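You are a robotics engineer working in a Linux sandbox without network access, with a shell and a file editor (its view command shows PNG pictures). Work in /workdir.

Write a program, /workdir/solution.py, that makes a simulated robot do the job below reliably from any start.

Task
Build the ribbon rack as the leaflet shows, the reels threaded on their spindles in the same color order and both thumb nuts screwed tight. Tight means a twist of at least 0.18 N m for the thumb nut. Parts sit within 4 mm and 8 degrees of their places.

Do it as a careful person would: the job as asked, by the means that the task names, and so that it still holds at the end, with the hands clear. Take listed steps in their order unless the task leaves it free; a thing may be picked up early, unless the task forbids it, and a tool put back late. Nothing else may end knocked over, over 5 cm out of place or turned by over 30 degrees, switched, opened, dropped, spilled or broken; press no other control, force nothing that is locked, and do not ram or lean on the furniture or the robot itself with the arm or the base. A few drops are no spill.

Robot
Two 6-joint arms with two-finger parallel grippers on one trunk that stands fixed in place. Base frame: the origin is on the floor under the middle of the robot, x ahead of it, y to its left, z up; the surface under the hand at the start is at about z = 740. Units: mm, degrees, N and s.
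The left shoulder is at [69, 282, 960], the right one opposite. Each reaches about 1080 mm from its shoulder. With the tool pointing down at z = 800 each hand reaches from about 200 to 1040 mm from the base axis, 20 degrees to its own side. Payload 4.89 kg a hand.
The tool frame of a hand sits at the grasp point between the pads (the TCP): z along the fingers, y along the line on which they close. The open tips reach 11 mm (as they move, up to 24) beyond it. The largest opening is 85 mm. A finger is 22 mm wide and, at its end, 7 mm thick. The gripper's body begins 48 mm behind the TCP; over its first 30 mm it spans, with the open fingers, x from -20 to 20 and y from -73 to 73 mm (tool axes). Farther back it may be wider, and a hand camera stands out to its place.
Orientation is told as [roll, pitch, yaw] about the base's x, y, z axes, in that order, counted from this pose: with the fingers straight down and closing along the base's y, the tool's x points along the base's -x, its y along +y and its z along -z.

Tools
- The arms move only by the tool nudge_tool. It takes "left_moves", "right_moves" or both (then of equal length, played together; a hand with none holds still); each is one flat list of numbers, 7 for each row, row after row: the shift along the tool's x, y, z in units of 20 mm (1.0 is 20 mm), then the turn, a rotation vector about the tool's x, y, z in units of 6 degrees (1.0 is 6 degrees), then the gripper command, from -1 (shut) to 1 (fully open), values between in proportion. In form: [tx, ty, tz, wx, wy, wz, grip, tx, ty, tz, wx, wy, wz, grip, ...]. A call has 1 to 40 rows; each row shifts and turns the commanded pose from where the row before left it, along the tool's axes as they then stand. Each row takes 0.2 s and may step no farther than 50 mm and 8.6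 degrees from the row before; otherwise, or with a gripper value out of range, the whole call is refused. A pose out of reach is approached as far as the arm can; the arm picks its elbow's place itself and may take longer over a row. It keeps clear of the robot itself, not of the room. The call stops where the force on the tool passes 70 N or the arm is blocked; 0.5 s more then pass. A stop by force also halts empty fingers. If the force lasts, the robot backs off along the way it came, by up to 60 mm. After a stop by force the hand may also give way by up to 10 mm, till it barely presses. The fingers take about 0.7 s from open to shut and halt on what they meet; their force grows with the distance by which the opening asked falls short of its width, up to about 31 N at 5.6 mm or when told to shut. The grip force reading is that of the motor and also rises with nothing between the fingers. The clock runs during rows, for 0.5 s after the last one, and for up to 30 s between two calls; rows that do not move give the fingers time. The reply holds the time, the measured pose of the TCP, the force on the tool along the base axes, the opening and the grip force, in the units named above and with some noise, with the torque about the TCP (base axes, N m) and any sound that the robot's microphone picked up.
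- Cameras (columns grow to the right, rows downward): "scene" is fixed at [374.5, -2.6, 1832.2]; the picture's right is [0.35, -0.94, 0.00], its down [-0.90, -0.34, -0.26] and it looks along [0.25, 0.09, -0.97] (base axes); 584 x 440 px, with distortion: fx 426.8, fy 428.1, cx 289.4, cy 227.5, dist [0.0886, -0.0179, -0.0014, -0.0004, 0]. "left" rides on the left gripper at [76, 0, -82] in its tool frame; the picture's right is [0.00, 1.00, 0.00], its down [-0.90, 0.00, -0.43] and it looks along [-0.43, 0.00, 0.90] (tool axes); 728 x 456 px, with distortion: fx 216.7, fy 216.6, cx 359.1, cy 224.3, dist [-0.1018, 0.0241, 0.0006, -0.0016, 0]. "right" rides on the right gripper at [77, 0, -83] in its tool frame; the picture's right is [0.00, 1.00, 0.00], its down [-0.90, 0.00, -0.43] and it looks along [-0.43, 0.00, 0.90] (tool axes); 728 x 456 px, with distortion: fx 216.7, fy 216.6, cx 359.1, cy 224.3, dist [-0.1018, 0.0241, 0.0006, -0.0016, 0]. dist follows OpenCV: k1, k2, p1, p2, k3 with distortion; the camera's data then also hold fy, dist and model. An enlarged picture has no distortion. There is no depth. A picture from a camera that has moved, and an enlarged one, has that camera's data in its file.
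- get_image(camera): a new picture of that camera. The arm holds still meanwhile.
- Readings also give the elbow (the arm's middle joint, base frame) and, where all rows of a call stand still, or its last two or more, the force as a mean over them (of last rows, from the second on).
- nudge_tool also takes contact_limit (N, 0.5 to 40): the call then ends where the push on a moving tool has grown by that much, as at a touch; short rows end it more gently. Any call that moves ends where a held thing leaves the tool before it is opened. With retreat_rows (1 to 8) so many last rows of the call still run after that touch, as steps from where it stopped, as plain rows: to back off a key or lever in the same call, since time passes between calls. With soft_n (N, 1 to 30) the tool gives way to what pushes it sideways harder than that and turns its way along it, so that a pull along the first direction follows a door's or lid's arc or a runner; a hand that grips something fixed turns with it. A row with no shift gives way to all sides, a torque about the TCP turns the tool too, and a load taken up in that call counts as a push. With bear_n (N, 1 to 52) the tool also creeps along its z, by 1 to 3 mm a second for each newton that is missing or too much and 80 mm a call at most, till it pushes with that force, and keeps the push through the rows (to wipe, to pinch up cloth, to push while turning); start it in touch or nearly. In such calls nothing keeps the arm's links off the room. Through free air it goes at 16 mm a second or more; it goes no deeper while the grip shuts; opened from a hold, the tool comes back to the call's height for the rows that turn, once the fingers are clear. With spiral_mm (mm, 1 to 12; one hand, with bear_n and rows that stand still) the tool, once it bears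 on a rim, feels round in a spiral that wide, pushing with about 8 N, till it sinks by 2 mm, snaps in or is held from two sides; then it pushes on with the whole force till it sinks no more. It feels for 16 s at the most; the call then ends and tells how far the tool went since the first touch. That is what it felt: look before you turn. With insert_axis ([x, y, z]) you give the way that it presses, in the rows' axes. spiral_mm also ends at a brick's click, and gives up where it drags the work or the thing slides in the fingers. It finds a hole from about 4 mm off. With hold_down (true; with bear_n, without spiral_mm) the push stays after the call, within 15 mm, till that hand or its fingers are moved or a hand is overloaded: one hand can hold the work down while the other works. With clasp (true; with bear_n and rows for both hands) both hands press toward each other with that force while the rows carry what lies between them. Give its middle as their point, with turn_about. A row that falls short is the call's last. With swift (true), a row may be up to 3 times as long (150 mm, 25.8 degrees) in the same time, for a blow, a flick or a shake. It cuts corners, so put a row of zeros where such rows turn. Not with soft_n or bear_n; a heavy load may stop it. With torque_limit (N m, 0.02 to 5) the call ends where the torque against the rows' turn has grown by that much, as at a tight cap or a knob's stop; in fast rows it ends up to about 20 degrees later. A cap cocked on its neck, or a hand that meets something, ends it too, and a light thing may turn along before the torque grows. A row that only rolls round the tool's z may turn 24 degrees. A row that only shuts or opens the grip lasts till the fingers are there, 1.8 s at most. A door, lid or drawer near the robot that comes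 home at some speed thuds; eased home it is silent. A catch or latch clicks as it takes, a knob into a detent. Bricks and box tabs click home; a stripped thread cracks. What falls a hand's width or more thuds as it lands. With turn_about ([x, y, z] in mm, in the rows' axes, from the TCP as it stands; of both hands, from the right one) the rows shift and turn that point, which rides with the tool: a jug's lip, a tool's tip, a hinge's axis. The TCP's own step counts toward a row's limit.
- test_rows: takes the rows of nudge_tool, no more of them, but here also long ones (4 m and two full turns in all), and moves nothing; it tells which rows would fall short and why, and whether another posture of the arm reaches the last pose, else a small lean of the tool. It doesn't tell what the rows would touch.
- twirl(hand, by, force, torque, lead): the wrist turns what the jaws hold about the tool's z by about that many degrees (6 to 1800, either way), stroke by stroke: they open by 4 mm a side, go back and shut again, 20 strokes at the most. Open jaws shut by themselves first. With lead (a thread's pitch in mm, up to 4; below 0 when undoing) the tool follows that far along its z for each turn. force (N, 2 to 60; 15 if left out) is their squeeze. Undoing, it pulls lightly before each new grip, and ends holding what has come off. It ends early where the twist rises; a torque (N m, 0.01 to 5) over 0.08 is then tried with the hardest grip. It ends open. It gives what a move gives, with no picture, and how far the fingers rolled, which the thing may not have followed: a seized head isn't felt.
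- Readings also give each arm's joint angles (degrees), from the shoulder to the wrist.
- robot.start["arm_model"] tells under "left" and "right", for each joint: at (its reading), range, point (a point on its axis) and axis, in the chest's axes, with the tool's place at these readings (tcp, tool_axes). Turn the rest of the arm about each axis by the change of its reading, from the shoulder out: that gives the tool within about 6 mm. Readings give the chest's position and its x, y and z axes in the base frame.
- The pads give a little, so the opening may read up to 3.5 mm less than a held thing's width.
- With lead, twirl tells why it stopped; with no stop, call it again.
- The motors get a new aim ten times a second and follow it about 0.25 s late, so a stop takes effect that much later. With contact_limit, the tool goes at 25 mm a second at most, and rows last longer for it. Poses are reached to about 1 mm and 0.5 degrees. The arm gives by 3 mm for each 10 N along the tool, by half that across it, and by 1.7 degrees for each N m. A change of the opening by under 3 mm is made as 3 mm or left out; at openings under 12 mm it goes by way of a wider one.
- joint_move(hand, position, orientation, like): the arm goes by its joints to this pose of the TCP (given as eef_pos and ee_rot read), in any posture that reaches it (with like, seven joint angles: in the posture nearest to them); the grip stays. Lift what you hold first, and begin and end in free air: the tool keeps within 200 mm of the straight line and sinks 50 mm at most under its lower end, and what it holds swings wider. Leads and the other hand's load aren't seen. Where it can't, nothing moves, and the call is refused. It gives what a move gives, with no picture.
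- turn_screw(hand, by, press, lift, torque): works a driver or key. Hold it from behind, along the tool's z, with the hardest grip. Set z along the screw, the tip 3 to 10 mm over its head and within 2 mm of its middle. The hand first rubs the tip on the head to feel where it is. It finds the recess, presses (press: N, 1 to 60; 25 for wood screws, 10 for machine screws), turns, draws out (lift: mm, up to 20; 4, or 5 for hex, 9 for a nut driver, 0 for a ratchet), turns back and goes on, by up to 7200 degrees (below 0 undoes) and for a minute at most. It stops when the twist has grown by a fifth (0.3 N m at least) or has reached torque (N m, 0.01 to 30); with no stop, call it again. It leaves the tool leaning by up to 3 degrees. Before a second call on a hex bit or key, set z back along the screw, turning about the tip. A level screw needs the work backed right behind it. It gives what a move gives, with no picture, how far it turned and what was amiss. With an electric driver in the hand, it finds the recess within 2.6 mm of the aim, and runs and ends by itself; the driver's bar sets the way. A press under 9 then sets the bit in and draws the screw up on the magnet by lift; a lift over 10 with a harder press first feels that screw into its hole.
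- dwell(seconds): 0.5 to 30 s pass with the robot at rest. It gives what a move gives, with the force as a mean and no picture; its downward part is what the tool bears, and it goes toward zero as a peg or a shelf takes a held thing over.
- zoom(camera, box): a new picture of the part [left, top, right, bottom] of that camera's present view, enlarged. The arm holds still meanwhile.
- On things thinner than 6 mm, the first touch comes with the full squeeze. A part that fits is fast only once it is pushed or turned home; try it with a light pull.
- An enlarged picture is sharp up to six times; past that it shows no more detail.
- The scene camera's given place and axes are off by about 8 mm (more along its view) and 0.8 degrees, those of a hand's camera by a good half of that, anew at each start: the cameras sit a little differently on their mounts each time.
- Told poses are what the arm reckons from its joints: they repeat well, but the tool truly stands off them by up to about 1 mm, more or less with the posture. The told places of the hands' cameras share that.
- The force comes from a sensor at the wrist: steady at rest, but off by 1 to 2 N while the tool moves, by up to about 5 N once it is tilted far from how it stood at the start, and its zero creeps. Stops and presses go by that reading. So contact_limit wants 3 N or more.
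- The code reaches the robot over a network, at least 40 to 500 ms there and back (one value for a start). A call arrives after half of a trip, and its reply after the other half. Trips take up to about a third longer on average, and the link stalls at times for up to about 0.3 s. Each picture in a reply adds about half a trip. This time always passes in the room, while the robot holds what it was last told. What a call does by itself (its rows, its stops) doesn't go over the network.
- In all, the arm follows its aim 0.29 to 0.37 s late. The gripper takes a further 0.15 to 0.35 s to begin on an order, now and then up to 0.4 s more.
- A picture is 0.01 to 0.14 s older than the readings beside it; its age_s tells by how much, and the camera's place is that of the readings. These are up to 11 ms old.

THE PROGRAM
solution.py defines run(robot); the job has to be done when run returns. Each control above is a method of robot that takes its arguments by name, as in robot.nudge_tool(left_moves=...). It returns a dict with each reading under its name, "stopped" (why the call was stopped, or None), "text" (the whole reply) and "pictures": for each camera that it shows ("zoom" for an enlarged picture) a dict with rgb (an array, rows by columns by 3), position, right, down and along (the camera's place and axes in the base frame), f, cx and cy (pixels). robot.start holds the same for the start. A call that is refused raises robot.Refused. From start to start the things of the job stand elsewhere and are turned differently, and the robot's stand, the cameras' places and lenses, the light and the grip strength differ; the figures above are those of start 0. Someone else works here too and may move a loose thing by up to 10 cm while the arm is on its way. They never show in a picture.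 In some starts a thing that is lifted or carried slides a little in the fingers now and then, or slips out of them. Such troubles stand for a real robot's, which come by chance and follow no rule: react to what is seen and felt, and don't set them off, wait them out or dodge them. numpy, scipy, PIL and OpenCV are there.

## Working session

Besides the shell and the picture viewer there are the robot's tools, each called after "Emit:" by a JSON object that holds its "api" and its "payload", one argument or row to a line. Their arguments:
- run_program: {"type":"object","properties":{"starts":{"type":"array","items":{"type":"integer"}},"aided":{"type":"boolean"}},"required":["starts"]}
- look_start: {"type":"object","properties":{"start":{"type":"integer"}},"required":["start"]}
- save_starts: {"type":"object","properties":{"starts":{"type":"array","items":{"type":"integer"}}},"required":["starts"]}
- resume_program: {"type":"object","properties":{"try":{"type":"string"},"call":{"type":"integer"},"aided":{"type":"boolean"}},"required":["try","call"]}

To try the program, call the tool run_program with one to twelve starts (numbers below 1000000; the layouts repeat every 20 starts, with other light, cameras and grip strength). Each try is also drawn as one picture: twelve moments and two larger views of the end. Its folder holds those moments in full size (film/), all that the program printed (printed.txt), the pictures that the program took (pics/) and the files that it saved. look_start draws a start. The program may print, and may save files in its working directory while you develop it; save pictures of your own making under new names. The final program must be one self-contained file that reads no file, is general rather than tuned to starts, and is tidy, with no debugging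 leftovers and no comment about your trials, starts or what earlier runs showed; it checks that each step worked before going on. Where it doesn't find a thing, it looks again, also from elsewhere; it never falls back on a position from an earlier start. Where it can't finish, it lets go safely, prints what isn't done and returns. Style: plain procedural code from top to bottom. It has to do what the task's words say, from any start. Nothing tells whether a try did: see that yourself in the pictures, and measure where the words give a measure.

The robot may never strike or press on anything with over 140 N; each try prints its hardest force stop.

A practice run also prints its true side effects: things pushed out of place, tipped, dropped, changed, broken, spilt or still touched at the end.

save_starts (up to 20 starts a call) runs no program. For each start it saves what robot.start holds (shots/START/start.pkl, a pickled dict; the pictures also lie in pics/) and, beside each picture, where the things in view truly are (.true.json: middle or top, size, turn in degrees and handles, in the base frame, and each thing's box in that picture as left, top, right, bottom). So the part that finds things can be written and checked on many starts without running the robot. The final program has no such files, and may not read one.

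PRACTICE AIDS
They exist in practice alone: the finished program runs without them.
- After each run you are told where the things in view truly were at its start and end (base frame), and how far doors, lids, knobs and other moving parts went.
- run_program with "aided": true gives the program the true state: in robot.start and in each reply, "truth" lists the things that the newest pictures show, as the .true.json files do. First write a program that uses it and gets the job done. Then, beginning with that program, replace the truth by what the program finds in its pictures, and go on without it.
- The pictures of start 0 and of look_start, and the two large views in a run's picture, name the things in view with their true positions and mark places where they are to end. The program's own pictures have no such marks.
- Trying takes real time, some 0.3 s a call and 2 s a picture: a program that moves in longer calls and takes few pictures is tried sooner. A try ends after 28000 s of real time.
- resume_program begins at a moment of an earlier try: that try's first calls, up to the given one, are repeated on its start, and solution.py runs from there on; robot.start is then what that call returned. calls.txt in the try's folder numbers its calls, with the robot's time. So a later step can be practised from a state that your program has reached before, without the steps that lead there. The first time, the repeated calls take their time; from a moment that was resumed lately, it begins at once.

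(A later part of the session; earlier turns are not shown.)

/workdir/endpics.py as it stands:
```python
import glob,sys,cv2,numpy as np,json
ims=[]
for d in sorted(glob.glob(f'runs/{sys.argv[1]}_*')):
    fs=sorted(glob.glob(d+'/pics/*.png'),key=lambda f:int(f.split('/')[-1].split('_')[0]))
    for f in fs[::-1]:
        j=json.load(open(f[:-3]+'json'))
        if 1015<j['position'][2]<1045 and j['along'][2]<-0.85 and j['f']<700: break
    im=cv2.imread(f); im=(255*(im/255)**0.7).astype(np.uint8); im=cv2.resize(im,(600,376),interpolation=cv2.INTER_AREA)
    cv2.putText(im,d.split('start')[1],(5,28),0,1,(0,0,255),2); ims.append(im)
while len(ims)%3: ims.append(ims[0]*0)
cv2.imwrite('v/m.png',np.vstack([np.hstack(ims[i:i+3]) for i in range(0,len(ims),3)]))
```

Emit:
{"api": "run_program", "payload": {
  "starts": [470,471,472,473,474,475,476,477,478,479]
}}

```text
start 470: the program ran to its end; ended at 1620 s after 614 calls; force stops 0; side effects: none; picture: runs/070_start470/film.png
truly, at the start (base frame, mm): rack base middle [685.0, 0.0, 759.0], turned -90.0 degrees; slotted side middle [725.0, 155.0, 793.0], turned -90.0 degrees; keeper strip middle [489.0, 405.0, 752.0], turned 35.0 degrees; slotted side middle [725.0, 215.0, 793.0], turned -90.0 degrees; keeper strip middle [590.0, 216.0, 756.0], turned 179.0 degrees; spindle middle [715.0, 336.0, 765.0], turned 90.0 degrees; ribbon reel middle [770.0, -274.0, 759.0], turned -63.0 degrees; ribbon reel middle [536.0, -137.0, 759.0], turned -19.0 degrees; ribbon reel middle [533.0, -351.0, 759.0], turned 10.0 degrees; ribbon reel middle [750.0, -180.0, 759.0], turned -90.0 degrees; spindle middle [715.0, 386.0, 765.0], turned 90.0 degrees; ribbon reel middle [515.0, -252.0, 759.0], turned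 174.0 degrees; ribbon reel middle [778.0, -427.0, 759.0], turned -128.0 degrees; ribbon reel middle [650.0, -180.0, 759.0], turned -90.0 degrees; ribbon reel middle [640.0, -382.0, 759.0], turned 118.0 degrees; guide hoop middle [535.0, 185.0, 774.0], turned -90.0 degrees
truly, at the end (base frame, mm): rack base middle [686.0, 0.0, 759.0], turned -90.0 degrees; slotted side middle [699.0, -69.0, 797.0], turned -90.0 degrees; keeper strip middle [700.0, 70.0, 825.0], turned 91.0 degrees; slotted side middle [699.0, 69.0, 797.0], turned -90.0 degrees; keeper strip middle [699.0, -70.0, 825.0], turned -89.0 degrees; spindle middle [735.0, 2.0, 805.0], turned 180.0 degrees; ribbon reel middle [664.0, 50.0, 803.0], turned -180.0 degrees; ribbon reel middle [663.0, 28.0, 803.0], turned -180.0 degrees; ribbon reel middle [663.0, -22.0, 803.0], turned 180.0 degrees; ribbon reel middle [663.0, -44.0, 803.0], turned 0.0 degrees; spindle middle [663.0, 3.0, 805.0], turned 180.0 degrees; ribbon reel middle [735.0, 49.0, 803.0], turned 0.0 degrees; ribbon reel middle [735.0, 27.0, 803.0], turned 180.0 degrees; ribbon reel middle [735.0, -23.0, 803.0], turned 0.0 degrees; ribbon reel middle [735.0, -45.0, 803.0], turned 180.0 degrees; guide hoop middle [613.0, 0.0, 778.0], turned -90.0 degrees
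The ribbon rack is built.

start 471: the program ran to its end; ended at 1485 s after 580 calls; force stops 0; side effects: none; picture: runs/070_start471/film.png
truly, at the start (base frame, mm): rack base middle [735.0, 0.0, 759.0], turned -90.0 degrees; slotted side middle [775.0, 155.0, 793.0], turned -90.0 degrees; keeper strip middle [575.0, 345.0, 756.0], turned 0.0 degrees; slotted side middle [775.0, 215.0, 793.0], turned -90.0 degrees; keeper strip middle [630.0, 345.0, 756.0], turned 0.0 degrees; spindle middle [765.0, 336.0, 765.0], turned 90.0 degrees; ribbon reel middle [896.0, -261.0, 751.0], turned -59.0 degrees; ribbon reel middle [553.0, -192.0, 759.0], turned 167.0 degrees; ribbon reel middle [597.0, -369.0, 759.0], turned 15.0 degrees; ribbon reel middle [786.0, -264.0, 759.0], turned -162.0 degrees; spindle middle [765.0, 386.0, 765.0], turned 90.0 degrees; ribbon reel middle [590.0, -65.0, 759.0], turned -156.0 degrees; ribbon reel middle [664.0, -283.0, 759.0], turned 30.0 degrees; ribbon reel middle [723.0, -165.0, 759.0], turned -5.0 degrees; ribbon reel middle [698.0, -395.0, 759.0], turned -34.0 degrees; guide hoop middle [585.0, 185.0, 774.0], turned -90.0 degrees
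truly, at the end (base frame, mm): rack base middle [735.0, 0.0, 759.0], turned -90.0 degrees; slotted side middle [749.0, -69.0, 797.0], turned -90.0 degrees; keeper strip middle [748.0, 69.0, 825.0], turned -90.0 degrees; slotted side middle [749.0, 69.0, 797.0], turned -90.0 degrees; keeper strip middle [749.0, -70.0, 825.0], turned -90.0 degrees; spindle middle [785.0, -2.0, 805.0], turned -180.0 degrees; ribbon reel middle [714.0, 46.0, 803.0], turned -180.0 degrees; ribbon reel middle [714.0, 24.0, 803.0], turned 0.0 degrees; ribbon reel middle [713.0, -26.0, 803.0], turned -180.0 degrees; ribbon reel middle [713.0, -48.0, 803.0], turned 0.0 degrees; spindle middle [713.0, -1.0, 805.0], turned -180.0 degrees; ribbon reel middle [785.0, 46.0, 803.0], turned -179.0 degrees; ribbon reel middle [786.0, 24.0, 803.0], turned 1.0 degrees; ribbon reel middle [786.0, -27.0, 803.0], turned 0.0 degrees; ribbon reel middle [786.0, -49.0, 803.0], turned 0.0 degrees; guide hoop middle [662.0, 0.0, 778.0], turned -90.0 degrees
The ribbon rack is built.

start 472: the program ran to its end; ended at 1432 s after 582 calls; force stops 0; side effects: none; picture: runs/070_start472/film.png
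truly, at the start (base frame, mm): rack base middle [685.0, 50.0, 759.0], turned -90.0 degrees; slotted side middle [725.0, 205.0, 793.0], turned -90.0 degrees; keeper strip middle [479.0, 362.0, 752.0], turned 16.0 degrees; slotted side middle [725.0, 265.0, 793.0], turned -90.0 degrees; keeper strip middle [498.0, 201.0, 756.0], turned -167.0 degrees; spindle middle [715.0, 386.0, 765.0], turned 90.0 degrees; ribbon reel middle [821.0, -227.0, 758.0], turned -103.0 degrees; ribbon reel middle [492.0, -50.0, 759.0], turned -125.0 degrees; ribbon reel middle [595.0, -384.0, 758.0], turned -159.0 degrees; ribbon reel middle [729.0, -107.0, 759.0], turned -177.0 degrees; spindle middle [715.0, 436.0, 765.0], turned 90.0 degrees; ribbon reel middle [510.0, -216.0, 759.0], turned 26.0 degrees; ribbon reel middle [749.0, -353.0, 759.0], turned -139.0 degrees; ribbon reel middle [650.0, -102.0, 759.0], turned 170.0 degrees; ribbon reel middle [661.0, -246.0, 759.0], turned 75.0 degrees; guide hoop middle [535.0, 235.0, 774.0], turned -90.0 degrees
truly, at the end (base frame, mm): rack base middle [686.0, 50.0, 759.0], turned -90.0 degrees; slotted side middle [699.0, -19.0, 797.0], turned -90.0 degrees; keeper strip middle [699.0, -19.0, 825.0], turned 90.0 degrees; slotted side middle [699.0, 119.0, 797.0], turned -90.0 degrees; keeper strip middle [699.0, 119.0, 825.0], turned -90.0 degrees; spindle middle [736.0, 50.0, 805.0], turned -180.0 degrees; ribbon reel middle [664.0, 96.0, 803.0], turned -180.0 degrees; ribbon reel middle [664.0, 74.0, 803.0], turned -180.0 degrees; ribbon reel middle [664.0, 24.0, 803.0], turned -180.0 degrees; ribbon reel middle [664.0, 2.0, 803.0], turned -180.0 degrees; spindle middle [664.0, 49.0, 805.0], turned -180.0 degrees; ribbon reel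 middle [736.0, 97.0, 803.0], turned 0.0 degrees; ribbon reel middle [736.0, 75.0, 803.0], turned -180.0 degrees; ribbon reel middle [736.0, 25.0, 803.0], turned -180.0 degrees; ribbon reel middle [736.0, 3.0, 803.0], turned -180.0 degrees; guide hoop middle [613.0, 49.0, 778.0], turned -90.0 degrees
The ribbon rack is built.

start 473: the program ran to its end; ended at 1497 s after 578 calls; force stops 0; side effects: none; picture: runs/070_start473/film.png
truly, at the start (base frame, mm): rack base middle [735.0, 50.0, 759.0], turned -90.0 degrees; slotted side middle [775.0, 205.0, 793.0], turned -90.0 degrees; keeper strip middle [542.0, 288.0, 756.0], turned -175.0 degrees; slotted side middle [775.0, 265.0, 793.0], turned -90.0 degrees; keeper strip middle [535.0, 478.0, 752.0], turned 9.0 degrees; spindle middle [765.0, 386.0, 765.0], turned 90.0 degrees; ribbon reel middle [881.0, -231.0, 756.0], turned 106.0 degrees; ribbon reel middle [710.0, -352.0, 759.0], turned -19.0 degrees; ribbon reel middle [694.0, -231.0, 759.0], turned -33.0 degrees; ribbon reel middle [785.0, -151.0, 759.0], turned 87.0 degrees; spindle middle [765.0, 436.0, 765.0], turned 90.0 degrees; ribbon reel middle [524.0, -126.0, 757.0], turned -93.0 degrees; ribbon reel middle [816.0, -350.0, 759.0], turned -79.0 degrees; ribbon reel middle [681.0, -125.0, 759.0], turned 33.0 degrees; ribbon reel middle [582.0, -322.0, 759.0], turned -34.0 degrees; guide hoop middle [585.0, 235.0, 774.0], turned -90.0 degrees
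truly, at the end (base frame, mm): rack base middle [735.0, 50.0, 759.0], turned -90.0 degrees; slotted side middle [749.0, 119.0, 797.0], turned -90.0 degrees; keeper strip middle [748.0, -19.0, 825.0], turned 91.0 degrees; slotted side middle [748.0, -19.0, 797.0], turned -90.0 degrees; keeper strip middle [749.0, 120.0, 825.0], turned -90.0 degrees; spindle middle [785.0, 49.0, 805.0], turned 179.0 degrees; ribbon reel middle [713.0, 95.0, 803.0], turned 179.0 degrees; ribbon reel middle [713.0, 73.0, 803.0], turned 179.0 degrees; ribbon reel middle [713.0, 23.0, 803.0], turned 0.0 degrees; ribbon reel middle [713.0, 1.0, 803.0], turned 180.0 degrees; spindle middle [713.0, 48.0, 805.0], turned 179.0 degrees; ribbon reel middle [786.0, 96.0, 803.0], turned 179.0 degrees; ribbon reel middle [785.0, 74.0, 803.0], turned 179.0 degrees; ribbon reel middle [784.0, 24.0, 803.0], turned 179.0 degrees; ribbon reel middle [784.0, 2.0, 803.0], turned -1.0 degrees; guide hoop middle [662.0, 50.0, 778.0], turned -90.0 degrees
The ribbon rack is built.

start 474: the program ran to its end; ended at 1613 s after 596 calls; force stops 0; side effects: none; picture: runs/070_start474/film.png
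truly, at the start (base frame, mm): rack base middle [685.0, -50.0, 759.0], turned -90.0 degrees; slotted side middle [725.0, 105.0, 793.0], turned -90.0 degrees; keeper strip middle [497.0, 292.0, 756.0], turned -177.0 degrees; slotted side middle [725.0, 165.0, 793.0], turned -90.0 degrees; keeper strip middle [588.0, 214.0, 756.0], turned -16.0 degrees; spindle middle [715.0, 286.0, 765.0], turned 90.0 degrees; ribbon reel middle [723.0, -319.0, 759.0], turned 140.0 degrees; ribbon reel middle [620.0, -311.0, 759.0], turned 61.0 degrees; ribbon reel middle [663.0, -472.0, 759.0], turned -4.0 degrees; ribbon reel middle [750.0, -230.0, 759.0], turned -90.0 degrees; spindle middle [715.0, 336.0, 765.0], turned 90.0 degrees; ribbon reel middle [532.0, -364.0, 759.0], turned -76.0 degrees; ribbon reel middle [777.0, -434.0, 759.0], turned -176.0 degrees; ribbon reel middle [481.0, 22.0, 758.0], turned 49.0 degrees; ribbon reel middle [608.0, -401.0, 759.0], turned -179.0 degrees; guide hoop middle [535.0, 135.0, 774.0], turned -90.0 degrees
truly, at the end (base frame, mm): rack base middle [686.0, -50.0, 759.0], turned -89.0 degrees; slotted side middle [701.0, -119.0, 797.0], turned -89.0 degrees; keeper strip middle [699.0, 19.0, 825.0], turned -89.0 degrees; slotted side middle [699.0, 19.0, 797.0], turned -89.0 degrees; keeper strip middle [700.0, -118.0, 825.0], turned -89.0 degrees; spindle middle [735.0, -50.0, 805.0], turned -179.0 degrees; ribbon reel middle [664.0, -3.0, 803.0], turned 1.0 degrees; ribbon reel middle [664.0, -25.0, 803.0], turned 1.0 degrees; ribbon reel middle [664.0, -75.0, 803.0], turned -179.0 degrees; ribbon reel middle [664.0, -97.0, 803.0], turned 1.0 degrees; spindle middle [664.0, -50.0, 805.0], turned -179.0 degrees; ribbon reel middle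 [734.0, -3.0, 803.0], turned -179.0 degrees; ribbon reel middle [735.0, -25.0, 803.0], turned -179.0 degrees; ribbon reel middle [735.0, -75.0, 803.0], turned -179.0 degrees; ribbon reel middle [736.0, -97.0, 803.0], turned 1.0 degrees; guide hoop middle [613.0, -51.0, 778.0], turned -89.0 degrees
The ribbon rack is built.

start 475: the program ran to its end; ended at 1489 s after 611 calls; force stops 0; side effects: none; picture: runs/070_start475/film.png
truly, at the start (base frame, mm): rack base middle [685.0, 50.0, 759.0], turned -90.0 degrees; slotted side middle [725.0, 205.0, 793.0], turned -90.0 degrees; keeper strip middle [586.0, 252.0, 756.0], turned -21.0 degrees; slotted side middle [725.0, 265.0, 793.0], turned -90.0 degrees; keeper strip middle [518.0, 458.0, 756.0], turned 36.0 degrees; spindle middle [715.0, 386.0, 765.0], turned 90.0 degrees; ribbon reel middle [941.0, -221.0, 751.0], turned 129.0 degrees; ribbon reel middle [519.0, -117.0, 759.0], turned 50.0 degrees; ribbon reel middle [645.0, -256.0, 759.0], turned -2.0 degrees; ribbon reel middle [750.0, -95.0, 759.0], turned -76.0 degrees; spindle middle [715.0, 436.0, 765.0], turned 90.0 degrees; ribbon reel middle [550.0, -220.0, 759.0], turned -90.0 degrees; ribbon reel middle [712.0, -353.0, 759.0], turned 140.0 degrees; ribbon reel middle [474.0, 105.0, 757.0], turned -103.0 degrees; ribbon reel middle [567.0, -310.0, 759.0], turned 71.0 degrees; guide hoop middle [535.0, 235.0, 774.0], turned -90.0 degrees
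truly, at the end (base frame, mm): rack base middle [686.0, 50.0, 759.0], turned -90.0 degrees; slotted side middle [700.0, -19.0, 797.0], turned -90.0 degrees; keeper strip middle [700.0, -20.0, 825.0], turned -89.0 degrees; slotted side middle [699.0, 119.0, 797.0], turned -89.0 degrees; keeper strip middle [698.0, 119.0, 825.0], turned 91.0 degrees; spindle middle [735.0, 50.0, 805.0], turned -180.0 degrees; ribbon reel middle [664.0, 99.0, 803.0], turned 180.0 degrees; ribbon reel middle [664.0, 77.0, 803.0], turned 0.0 degrees; ribbon reel middle [664.0, 27.0, 803.0], turned 180.0 degrees; ribbon reel middle [663.0, 5.0, 803.0], turned 0.0 degrees; spindle middle [664.0, 52.0, 805.0], turned 180.0 degrees; ribbon reel middle [735.0, 97.0, 803.0], turned -180.0 degrees; ribbon reel middle [735.0, 75.0, 803.0], turned 0.0 degrees; ribbon reel middle [735.0, 25.0, 803.0], turned 0.0 degrees; ribbon reel middle [735.0, 3.0, 803.0], turned 180.0 degrees; guide hoop middle [613.0, 50.0, 778.0], turned -90.0 degrees
The ribbon rack is built.

start 476: the program ran to its end; ended at 1545 s after 570 calls; force stops 0; side effects: none; picture: runs/070_start476/film.png
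truly, at the start (base frame, mm): rack base middle [635.0, 0.0, 759.0], turned -90.0 degrees; slotted side middle [675.0, 155.0, 793.0], turned -90.0 degrees; keeper strip middle [449.0, 349.0, 756.0], turned -160.0 degrees; slotted side middle [675.0, 215.0, 793.0], turned -90.0 degrees; keeper strip middle [520.0, 317.0, 756.0], turned -177.0 degrees; spindle middle [665.0, 336.0, 765.0], turned 90.0 degrees; ribbon reel middle [784.0, -285.0, 756.0], turned -5.0 degrees; ribbon reel middle [471.0, -191.0, 759.0], turned 154.0 degrees; ribbon reel middle [644.0, -420.0, 759.0], turned -44.0 degrees; ribbon reel middle [700.0, -180.0, 759.0], turned -90.0 degrees; spindle middle [665.0, 386.0, 765.0], turned 90.0 degrees; ribbon reel middle [600.0, -276.0, 759.0], turned 117.0 degrees; ribbon reel middle [755.0, -409.0, 759.0], turned -79.0 degrees; ribbon reel middle [492.0, -108.0, 759.0], turned -99.0 degrees; ribbon reel middle [528.0, -364.0, 759.0], turned 95.0 degrees; guide hoop middle [485.0, 185.0, 774.0], turned -90.0 degrees
truly, at the end (base frame, mm): rack base middle [636.0, 0.0, 759.0], turned -90.0 degrees; slotted side middle [650.0, -69.0, 797.0], turned -90.0 degrees; keeper strip middle [648.0, 69.0, 825.0], turned -89.0 degrees; slotted side middle [649.0, 69.0, 797.0], turned -90.0 degrees; keeper strip middle [650.0, -68.0, 825.0], turned 90.0 degrees; spindle middle [685.0, -1.0, 805.0], turned -180.0 degrees; ribbon reel middle [613.0, 48.0, 803.0], turned 1.0 degrees; ribbon reel middle [613.0, 26.0, 803.0], turned 1.0 degrees; ribbon reel middle [613.0, -24.0, 803.0], turned 1.0 degrees; ribbon reel middle [614.0, -46.0, 803.0], turned 1.0 degrees; spindle middle [613.0, 1.0, 805.0], turned -179.0 degrees; ribbon reel middle [685.0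, 46.0, 803.0], turned 0.0 degrees; ribbon reel middle [685.0, 24.0, 803.0], turned -180.0 degrees; ribbon reel middle [686.0, -26.0, 803.0], turned 0.0 degrees; ribbon reel middle [685.0, -48.0, 803.0], turned -180.0 degrees; guide hoop middle [564.0, 1.0, 778.0], turned -90.0 degrees
The ribbon rack is built.

start 477: the program ran to its end; ended at 1459 s after 579 calls; force stops 0; side effects: none; picture: runs/070_start477/film.png
truly, at the start (base frame, mm): rack base middle [685.0, 50.0, 759.0], turned -90.0 degrees; slotted side middle [725.0, 205.0, 793.0], turned -90.0 degrees; keeper strip middle [502.0, 479.0, 752.0], turned 28.0 degrees; slotted side middle [725.0, 265.0, 793.0], turned -90.0 degrees; keeper strip middle [696.0, 331.0, 756.0], turned 102.0 degrees; spindle middle [715.0, 386.0, 765.0], turned 90.0 degrees; ribbon reel middle [822.0, -220.0, 758.0], turned 34.0 degrees; ribbon reel middle [545.0, 97.0, 759.0], turned -170.0 degrees; ribbon reel middle [635.0, -346.0, 759.0], turned -180.0 degrees; ribbon reel middle [750.0, -130.0, 759.0], turned -90.0 degrees; spindle middle [715.0, 436.0, 765.0], turned 90.0 degrees; ribbon reel middle [550.0, -220.0, 759.0], turned -90.0 degrees; ribbon reel middle [726.0, -289.0, 759.0], turned -176.0 degrees; ribbon reel middle [539.0, -307.0, 759.0], turned 155.0 degrees; ribbon reel middle [644.0, -185.0, 759.0], turned 81.0 degrees; guide hoop middle [535.0, 235.0, 774.0], turned -90.0 degrees
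truly, at the end (base frame, mm): rack base middle [684.0, 50.0, 759.0], turned -89.0 degrees; slotted side middle [700.0, -19.0, 797.0], turned -88.0 degrees; keeper strip middle [695.0, 119.0, 825.0], turned -88.0 degrees; slotted side middle [696.0, 119.0, 797.0], turned -88.0 degrees; keeper strip middle [700.0, -18.0, 825.0], turned 92.0 degrees; spindle middle [733.0, 50.0, 805.0], turned -178.0 degrees; ribbon reel middle [661.0, 95.0, 803.0], turned 1.0 degrees; ribbon reel middle [661.0, 73.0, 803.0], turned 1.0 degrees; ribbon reel middle [663.0, 23.0, 803.0], turned 1.0 degrees; ribbon reel middle [663.0, 1.0, 803.0], turned 1.0 degrees; spindle middle [662.0, 48.0, 805.0], turned -179.0 degrees; ribbon reel middle [732.0, 97.0, 803.0], turned -178.0 degrees; ribbon reel middle [733.0, 75.0, 803.0], turned 2.0 degrees; ribbon reel middle [734.0, 25.0, 803.0], turned -178.0 degrees; ribbon reel middle [734.0, 3.0, 803.0], turned -178.0 degrees; guide hoop middle [612.0, 48.0, 778.0], turned -88.0 degrees
The ribbon rack is built.

start 478: the program ran to its end; ended at 1440 s after 593 calls; force stops 0; side effects: none; picture: runs/070_start478/film.png
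truly, at the start (base frame, mm): rack base middle [585.0, 50.0, 759.0], turned -90.0 degrees; slotted side middle [625.0, 205.0, 793.0], turned -90.0 degrees; keeper strip middle [415.0, 431.0, 756.0], turned 128.0 degrees; slotted side middle [625.0, 265.0, 793.0], turned -90.0 degrees; keeper strip middle [574.0, 470.0, 756.0], turned 90.0 degrees; spindle middle [615.0, 386.0, 765.0], turned 90.0 degrees; ribbon reel middle [678.0, -224.0, 759.0], turned 12.0 degrees; ribbon reel middle [375.0, -11.0, 757.0], turned -144.0 degrees; ribbon reel middle [576.0, -208.0, 759.0], turned 92.0 degrees; ribbon reel middle [651.0, -103.0, 759.0], turned 151.0 degrees; spindle middle [615.0, 436.0, 765.0], turned 90.0 degrees; ribbon reel middle [425.0, -180.0, 759.0], turned 4.0 degrees; ribbon reel middle [462.0, -370.0, 759.0], turned 147.0 degrees; ribbon reel middle [550.0, -130.0, 759.0], turned -90.0 degrees; ribbon reel middle [680.0, -361.0, 759.0], turned -159.0 degrees; guide hoop middle [435.0, 235.0, 774.0], turned -90.0 degrees
truly, at the end (base frame, mm): rack base middle [586.0, 50.0, 759.0], turned -90.0 degrees; slotted side middle [600.0, -19.0, 797.0], turned -89.0 degrees; keeper strip middle [599.0, -19.0, 825.0], turned 90.0 degrees; slotted side middle [599.0, 119.0, 797.0], turned -89.0 degrees; keeper strip middle [599.0, 119.0, 825.0], turned 91.0 degrees; spindle middle [636.0, 49.0, 805.0], turned 180.0 degrees; ribbon reel middle [564.0, 95.0, 803.0], turned 0.0 degrees; ribbon reel middle [564.0, 73.0, 803.0], turned -180.0 degrees; ribbon reel middle [564.0, 23.0, 803.0], turned -180.0 degrees; ribbon reel middle [564.0, 1.0, 803.0], turned -180.0 degrees; spindle middle [564.0, 48.0, 805.0], turned -180.0 degrees; ribbon reel middle [636.0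, 96.0, 803.0], turned 180.0 degrees; ribbon reel middle [636.0, 74.0, 803.0], turned 0.0 degrees; ribbon reel middle [636.0, 24.0, 803.0], turned 0.0 degrees; ribbon reel middle [636.0, 2.0, 803.0], turned 0.0 degrees; guide hoop middle [514.0, 49.0, 778.0], turned -90.0 degrees
The ribbon rack is built.

start 479: the program ran to its end; ended at 2588 s after 1022 calls; force stops 0; side effects: ribbon nut on the floor; picture: runs/070_start479/film.png
truly, at the start (base frame, mm): rack base middle [585.0, -50.0, 759.0], turned -90.0 degrees; slotted side middle [625.0, 105.0, 793.0], turned -90.0 degrees; keeper strip middle [479.0, 389.0, 752.0], turned -9.0 degrees; slotted side middle [625.0, 165.0, 793.0], turned -90.0 degrees; keeper strip middle [511.0, 201.0, 756.0], turned 162.0 degrees; spindle middle [615.0, 286.0, 765.0], turned 90.0 degrees; ribbon reel middle [850.0, -272.0, 751.0], turned 35.0 degrees; ribbon reel middle [456.0, -254.0, 759.0], turned 120.0 degrees; ribbon reel middle [542.0, -448.0, 759.0], turned 127.0 degrees; ribbon reel middle [646.0, -218.0, 759.0], turned 12.0 degrees; spindle middle [615.0, 336.0, 765.0], turned 90.0 degrees; ribbon reel middle [395.0, -360.0, 759.0], turned 57.0 degrees; ribbon reel middle [653.0, -446.0, 759.0], turned 155.0 degrees; ribbon reel middle [408.0, -114.0, 759.0], turned -137.0 degrees; ribbon reel middle [575.0, -324.0, 759.0], turned -20.0 degrees; guide hoop middle [435.0, 135.0, 774.0], turned -90.0 degrees
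truly, at the end (base frame, mm): rack base middle [585.0, -50.0, 759.0], turned -90.0 degrees; slotted side middle [598.0, -119.0, 797.0], turned -90.0 degrees; keeper strip middle [598.0, 19.0, 825.0], turned -90.0 degrees; slotted side middle [598.0, 19.0, 797.0], turned -90.0 degrees; keeper strip middle [598.0, -119.0, 825.0], turned 90.0 degrees; spindle middle [634.0, -49.0, 805.0], turned 180.0 degrees; ribbon reel middle [562.0, -2.0, 803.0], turned 0.0 degrees; ribbon reel middle [562.0, -24.0, 803.0], turned 0.0 degrees; ribbon reel middle [562.0, -75.0, 803.0], turned 180.0 degrees; ribbon reel middle [562.0, -97.0, 803.0], turned 180.0 degrees; spindle middle [561.0, -49.0, 805.0], turned -180.0 degrees; ribbon reel middle [634.0, -2.0, 803.0], turned 0.0 degrees; ribbon reel middle [634.0, -24.0, 803.0], turned 0.0 degrees; ribbon reel middle [634.0, -74.0, 803.0], turned 0.0 degrees; ribbon reel middle [634.0, -96.0, 803.0], turned 0.0 degrees; guide hoop middle [435.0, 135.0, 774.0], turned -90.0 degrees
Stopped, as the fingers met something on the way to the nut. Not done: the right thumb nut, the left thumb nut, the guide hoop.
```

```bash
cd /workdir && python3 endpics.py 070 && cp v/m.png v/end070.png; cat seq.py; ls runs/070_start479 runs/070_start479/pics | head -20; sed -n '480,700p' runs/070_start479/calls.txt | cut -c1-150 | head -150
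```

```text
import glob,sys,cv2,numpy as np,json
def pics(d):
    calls=[l.split() for l in open(d+'/calls.txt')]
    pc=[int(c[0]) for c in calls if c[-1] in('zoom','get_image')]
    fs=[f for f in sorted(glob.glob(d+'/pics/*.png'),key=lambda f:int(f.split('/')[-1].split('_')[0])) if not f.split('/')[-1].startswith('000')]
    assert len(pc)==len(fs),(len(pc),len(fs))
    return calls,dict(zip(pc,fs))
if __name__=='__main__':
    d=sys.argv[1]; a,b=int(sys.argv[2]),int(sys.argv[3]); cols=int(sys.argv[4]); W=1800//cols; H=W*456//728
    calls,P=pics(d); ims=[]
    for n,f in P.items():
        if a<=n<=b:
            im=cv2.resize(cv2.imread(f),(W,H),interpolation=cv2.INTER_AREA); cv2.putText(im,str(n),(5,22),0,0.7,(0,0,255),2); ims.append(im)
    while len(ims)%cols: ims.append(ims[0]*0)
    cv2.imwrite('v/m.png',np.vstack([np.hstack(ims[i:i+cols]) for i in range(0,len(ims),cols)]))
    print(' '.join(f"{c[0]}{c[-1][0]}{float(c[1])-float(p[1]):.1f}" for p,c in zip(calls,calls[1:]) if a<=int(c[0])<=b))
runs/070_start479:
calls.txt
film
film.png
pics
printed.txt
solution.py

runs/070_start479/pics:
000_left.json
000_left.png
000_right.json
000_right.png
000_scene.json
000_scene.png
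004_zoom.json
004_zoom.png
007_zoom.json
007_zoom.png
009_zoom.json
480 947.3 s nudge_tool
481 953.7 s nudge_tool
482 953.8 s zoom
483 956.3 s nudge_tool
484 956.4 s zoom
485 958.6 s nudge_tool
486 958.7 s zoom
487 961.5 s nudge_tool
488 963.1 s nudge_tool
489 963.2 s zoom
490 965.4 s nudge_tool
491 965.5 s zoom
492 970.5 s nudge_tool
493 971.9 s nudge_tool
494 974.0 s nudge_tool
495 976.0 s nudge_tool
496 976.1 s zoom
497 978.4 s nudge_tool
498 980.0 s dwell
499 981.3 s nudge_tool
500 981.4 s zoom
501 984.4 s nudge_tool
502 984.5 s zoom
503 986.7 s nudge_tool
504 986.8 s zoom
505 990.4 s nudge_tool
506 990.5 s zoom
507 992.1 s nudge_tool
508 993.9 s nudge_tool
509 995.3 s nudge_tool
510 997.2 s nudge_tool
511 999.4 s nudge_tool
512 1000.3 s nudge_tool
513 1001.9 s nudge_tool
514 1004.1 s nudge_tool
515 1004.2 s zoom
516 1006.4 s nudge_tool
517 1006.5 s zoom
518 1006.8 s get_image
519 1010.7 s nudge_tool
520 1010.8 s get_image
521 1016.9 s nudge_tool
522 1017.0 s get_image
523 1027.5 s nudge_tool
524 1031.1 s nudge_tool
525 1031.2 s get_image
526 1043.3 s nudge_tool
527 1043.4 s zoom
528 1046.2 s nudge_tool
529 1046.3 s zoom
530 1046.8 s get_image
531 1050.6 s nudge_tool
532 1050.7 s get_image
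533 1059.2 s nudge_tool
534 1059.3 s get_image
535 1064.5 s nudge_tool
536 1064.6 s get_image
537 1069.8 s nudge_tool
538 1069.9 s get_image
539 1078.6 s nudge_tool
540 1082.2 s nudge_tool
541 1082.3 s get_image
542 1091.8 s nudge_tool
543 1091.9 s zoom
544 1094.0 s nudge_tool
545 1094.1 s zoom
546 1094.6 s get_image
547 1098.6 s nudge_tool
548 1098.7 s get_image
549 1107.1 s nudge_tool
550 1107.2 s get_image
551 1113.3 s nudge_tool
552 1113.4 s get_image
553 1118.5 s nudge_tool
554 1118.6 s get_image
555 1128.4 s nudge_tool
556 1132.4 s nudge_tool
557 1132.5 s get_image
558 1142.7 s nudge_tool
559 1142.7 s get_image
560 1153.2 s nudge_tool
561 1153.3 s get_image
562 1159.2 s nudge_tool
563 1159.3 s zoom
564 1162.2 s nudge_tool
565 1162.2 s zoom
566 1165.7 s get_image
567 1170.5 s nudge_tool
568 1170.6 s zoom
569 1173.6 s nudge_tool
570 1173.8 s zoom
571 1177.1 s get_image
572 1181.9 s nudge_tool
573 1182.0 s zoom
574 1185.2 s nudge_tool
575 1185.3 s zoom
576 1188.5 s get_image
577 1193.6 s nudge_tool
578 1193.7 s get_image
579 1200.8 s nudge_tool
580 1200.9 s zoom
581 1203.2 s nudge_tool
582 1203.3 s zoom
583 1208.1 s get_image
584 1216.2 s nudge_tool
585 1216.3 s zoom
586 1219.2 s nudge_tool
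587 1219.2 s zoom
588 1222.6 s get_image
589 1230.5 s nudge_tool
590 1230.6 s zoom
591 1232.8 s nudge_tool
592 1233.0 s zoom
593 1235.3 s get_image
594 1244.2 s nudge_tool
595 1248.0 s nudge_tool
596 1248.1 s zoom
597 1250.3 s nudge_tool
598 1250.4 s zoom
599 1251.7 s get_image
600 1260.6 s nudge_tool
601 1263.8 s nudge_tool
602 1263.9 s zoom
603 1266.2 s nudge_tool
604 1266.3 s zoom
605 1268.5 s get_image
606 1277.1 s nudge_tool
607 1277.2 s zoom
608 1280.9 s nudge_tool
609 1281.0 s zoom
610 1284.5 s get_image
611 1289.0 s nudge_tool
612 1289.1 s zoom
613 1291.4 s nudge_tool
614 1291.5 s zoom
615 1298.5 s nudge_tool
616 1298.6 s zoom
617 1300.3 s nudge_tool
618 1302.5 s nudge_tool
619 1303.8 s nudge_tool
620 1305.8 s nudge_tool
621 1308.1 s nudge_tool
622 1309.9 s nudge_tool
623 1310.8 s nudge_tool
624 1313.3 s nudge_tool
625 1313.3 s zoom
626 1316.2 s nudge_tool
627 1316.3 s zoom
628 1317.2 s get_image
629 1325.0 s nudge_tool
```

View /workdir/v/end070.png

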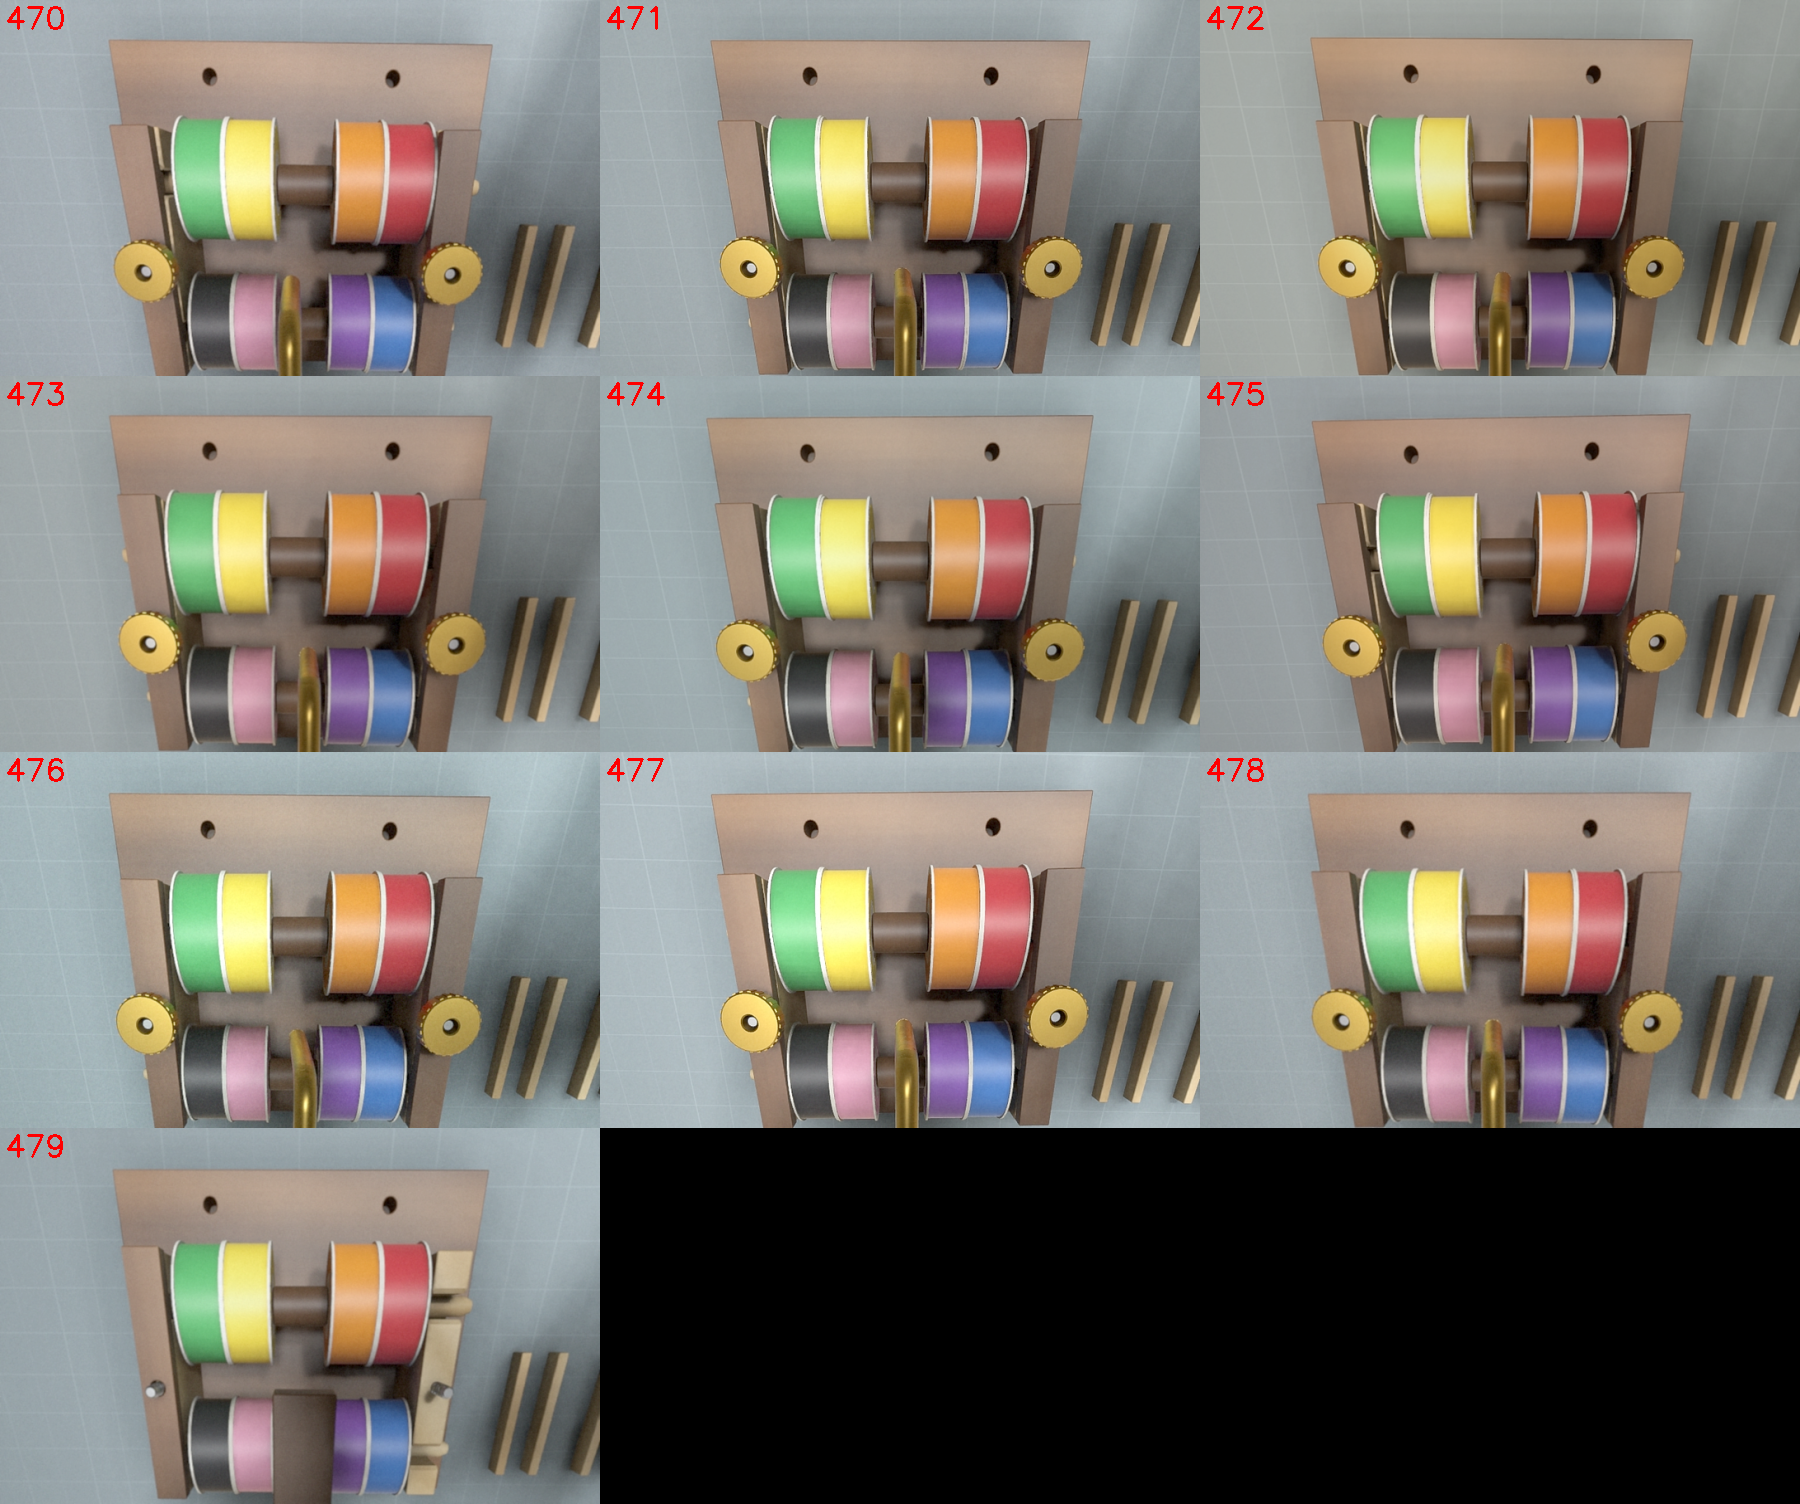

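View /workdir/runs/070_start479/film.png

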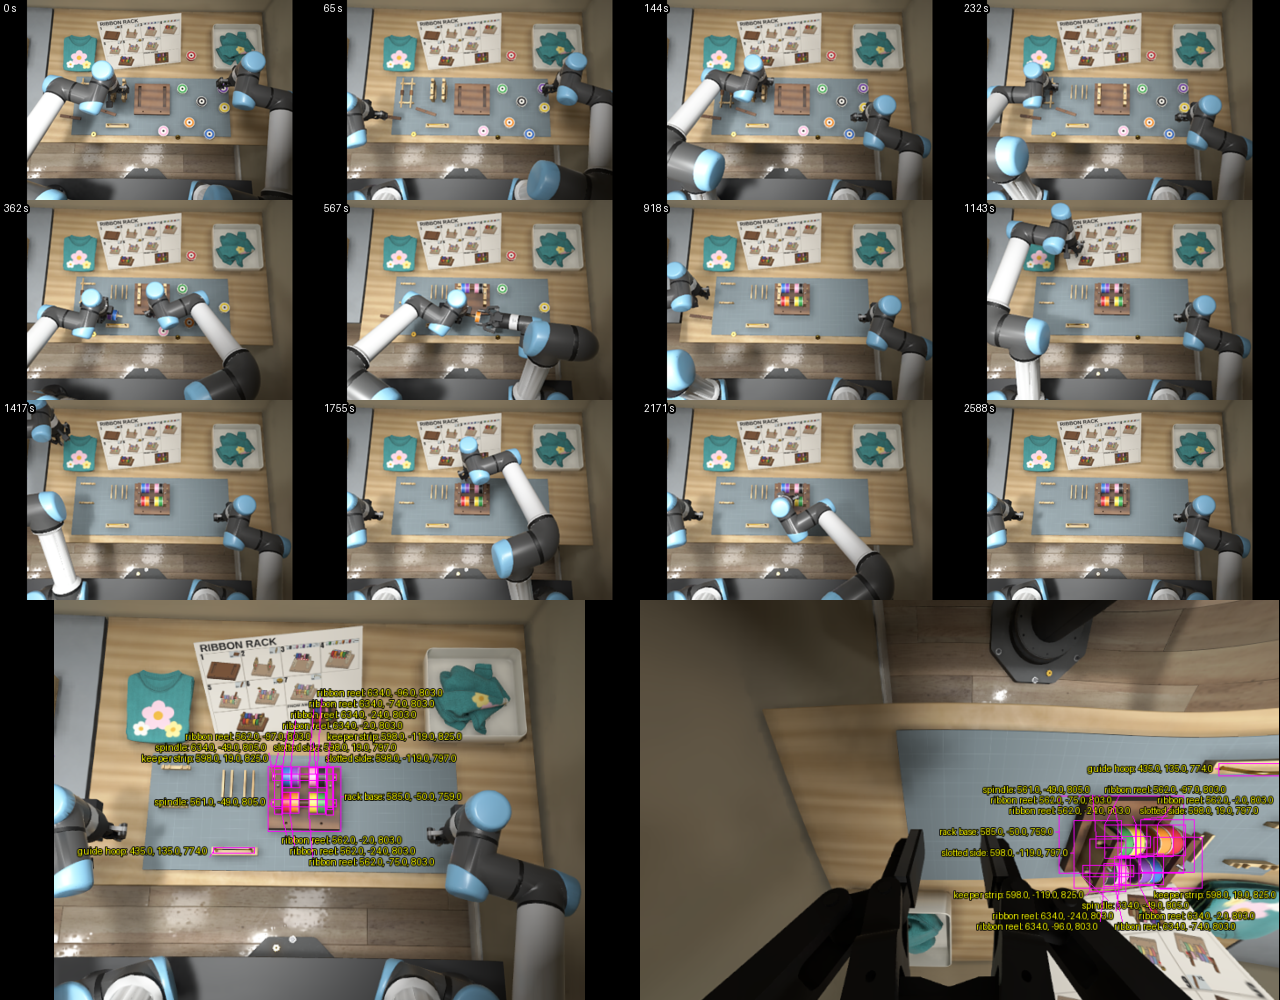

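```bash
cd /workdir && python3 seq.py runs/070_start479 478 532 5
```

```text
478n1.6 479n1.3 480n2.0 481n6.4 482z0.1 483n2.5 484z0.1 485n2.2 486z0.1 487n2.8 488n1.6 489z0.1 490n2.2 491z0.1 492n5.0 493n1.4 494n2.1 495n2.0 496z0.1 497n2.3 498d1.6 499n1.3 500z0.1 501n3.0 502z0.1 503n2.2 504z0.1 505n3.6 506z0.1 507n1.6 508n1.8 509n1.4 510n1.9 511n2.2 512n0.9 513n1.6 514n2.2 515z0.1 516n2.2 517z0.1 518g0.3 519n3.9 520g0.1 521n6.1 522g0.1 523n10.5 524n3.6 525g0.1 526n12.1 527z0.1 528n2.8 529z0.1 530g0.5 531n3.8 532g0.1
```

View /workdir/v/m.png

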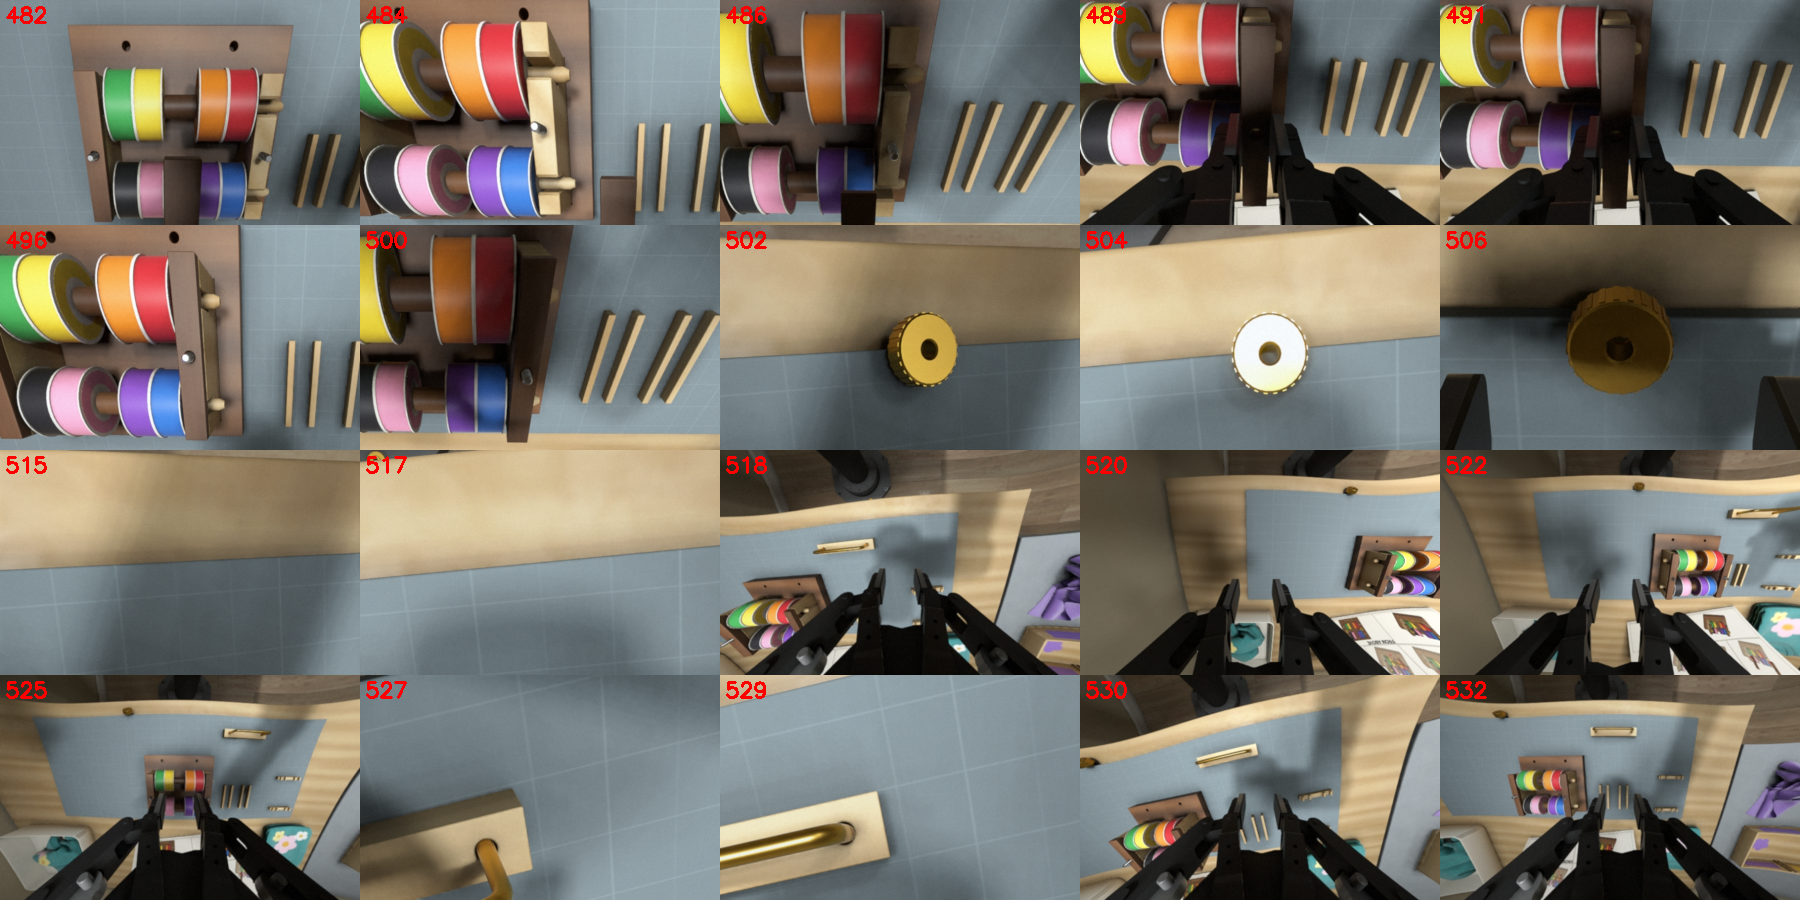

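```bash
cd /workdir && python3 seq.py runs/070_start479 533 665 8
```

```text
533n8.5 534g0.1 535n5.2 536g0.1 537n5.2 538g0.1 539n8.7 540n3.6 541g0.1 542n9.5 543z0.1 544n2.1 545z0.1 546g0.5 547n4.0 548g0.1 549n8.4 550g0.1 551n6.1 552g0.1 553n5.1 554g0.1 555n9.8 556n4.0 557g0.1 558n10.2 559g0.0 560n10.5 561g0.1 562n5.9 563z0.1 564n2.9 565z0.0 566g3.5 567n4.8 568z0.1 569n3.0 570z0.2 571g3.3 572n4.8 573z0.1 574n3.2 575z0.1 576g3.2 577n5.1 578g0.1 579n7.1 580z0.1 581n2.3 582z0.1 583g4.8 584n8.1 585z0.1 586n2.9 587z0.0 588g3.4 589n7.9 590z0.1 591n2.2 592z0.2 593g2.3 594n8.9 595n3.8 596z0.1 597n2.2 598z0.1 599g1.3 600n8.9 601n3.2 602z0.1 603n2.3 604z0.1 605g2.2 606n8.6 607z0.1 608n3.7 609z0.1 610g3.5 611n4.5 612z0.1 613n2.3 614z0.1 615n7.0 616z0.1 617n1.7 618n2.2 619n1.3 620n2.0 621n2.3 622n1.8 623n0.9 624n2.5 625z0.0 626n2.9 627z0.1 628g0.9 629n7.8 630z0.0 631n3.1 632z0.1 633g3.3 634n5.2 635z0.1 636n3.3 637z0.1 638g3.8 639n5.2 640z0.1 641n2.3 642z0.1 643g4.6 644n11.7 645z0.1 646n3.7 647z0.1 648g3.7 649n3.8 650z0.1 651n2.0 652z0.2 653n11.4 654z0.1 655n1.1 656n1.0 657n5.5 658z0.1 659n2.3 660z0.0 661g2.8 662n10.8 663n4.5 664z0.1 665n2.2
```

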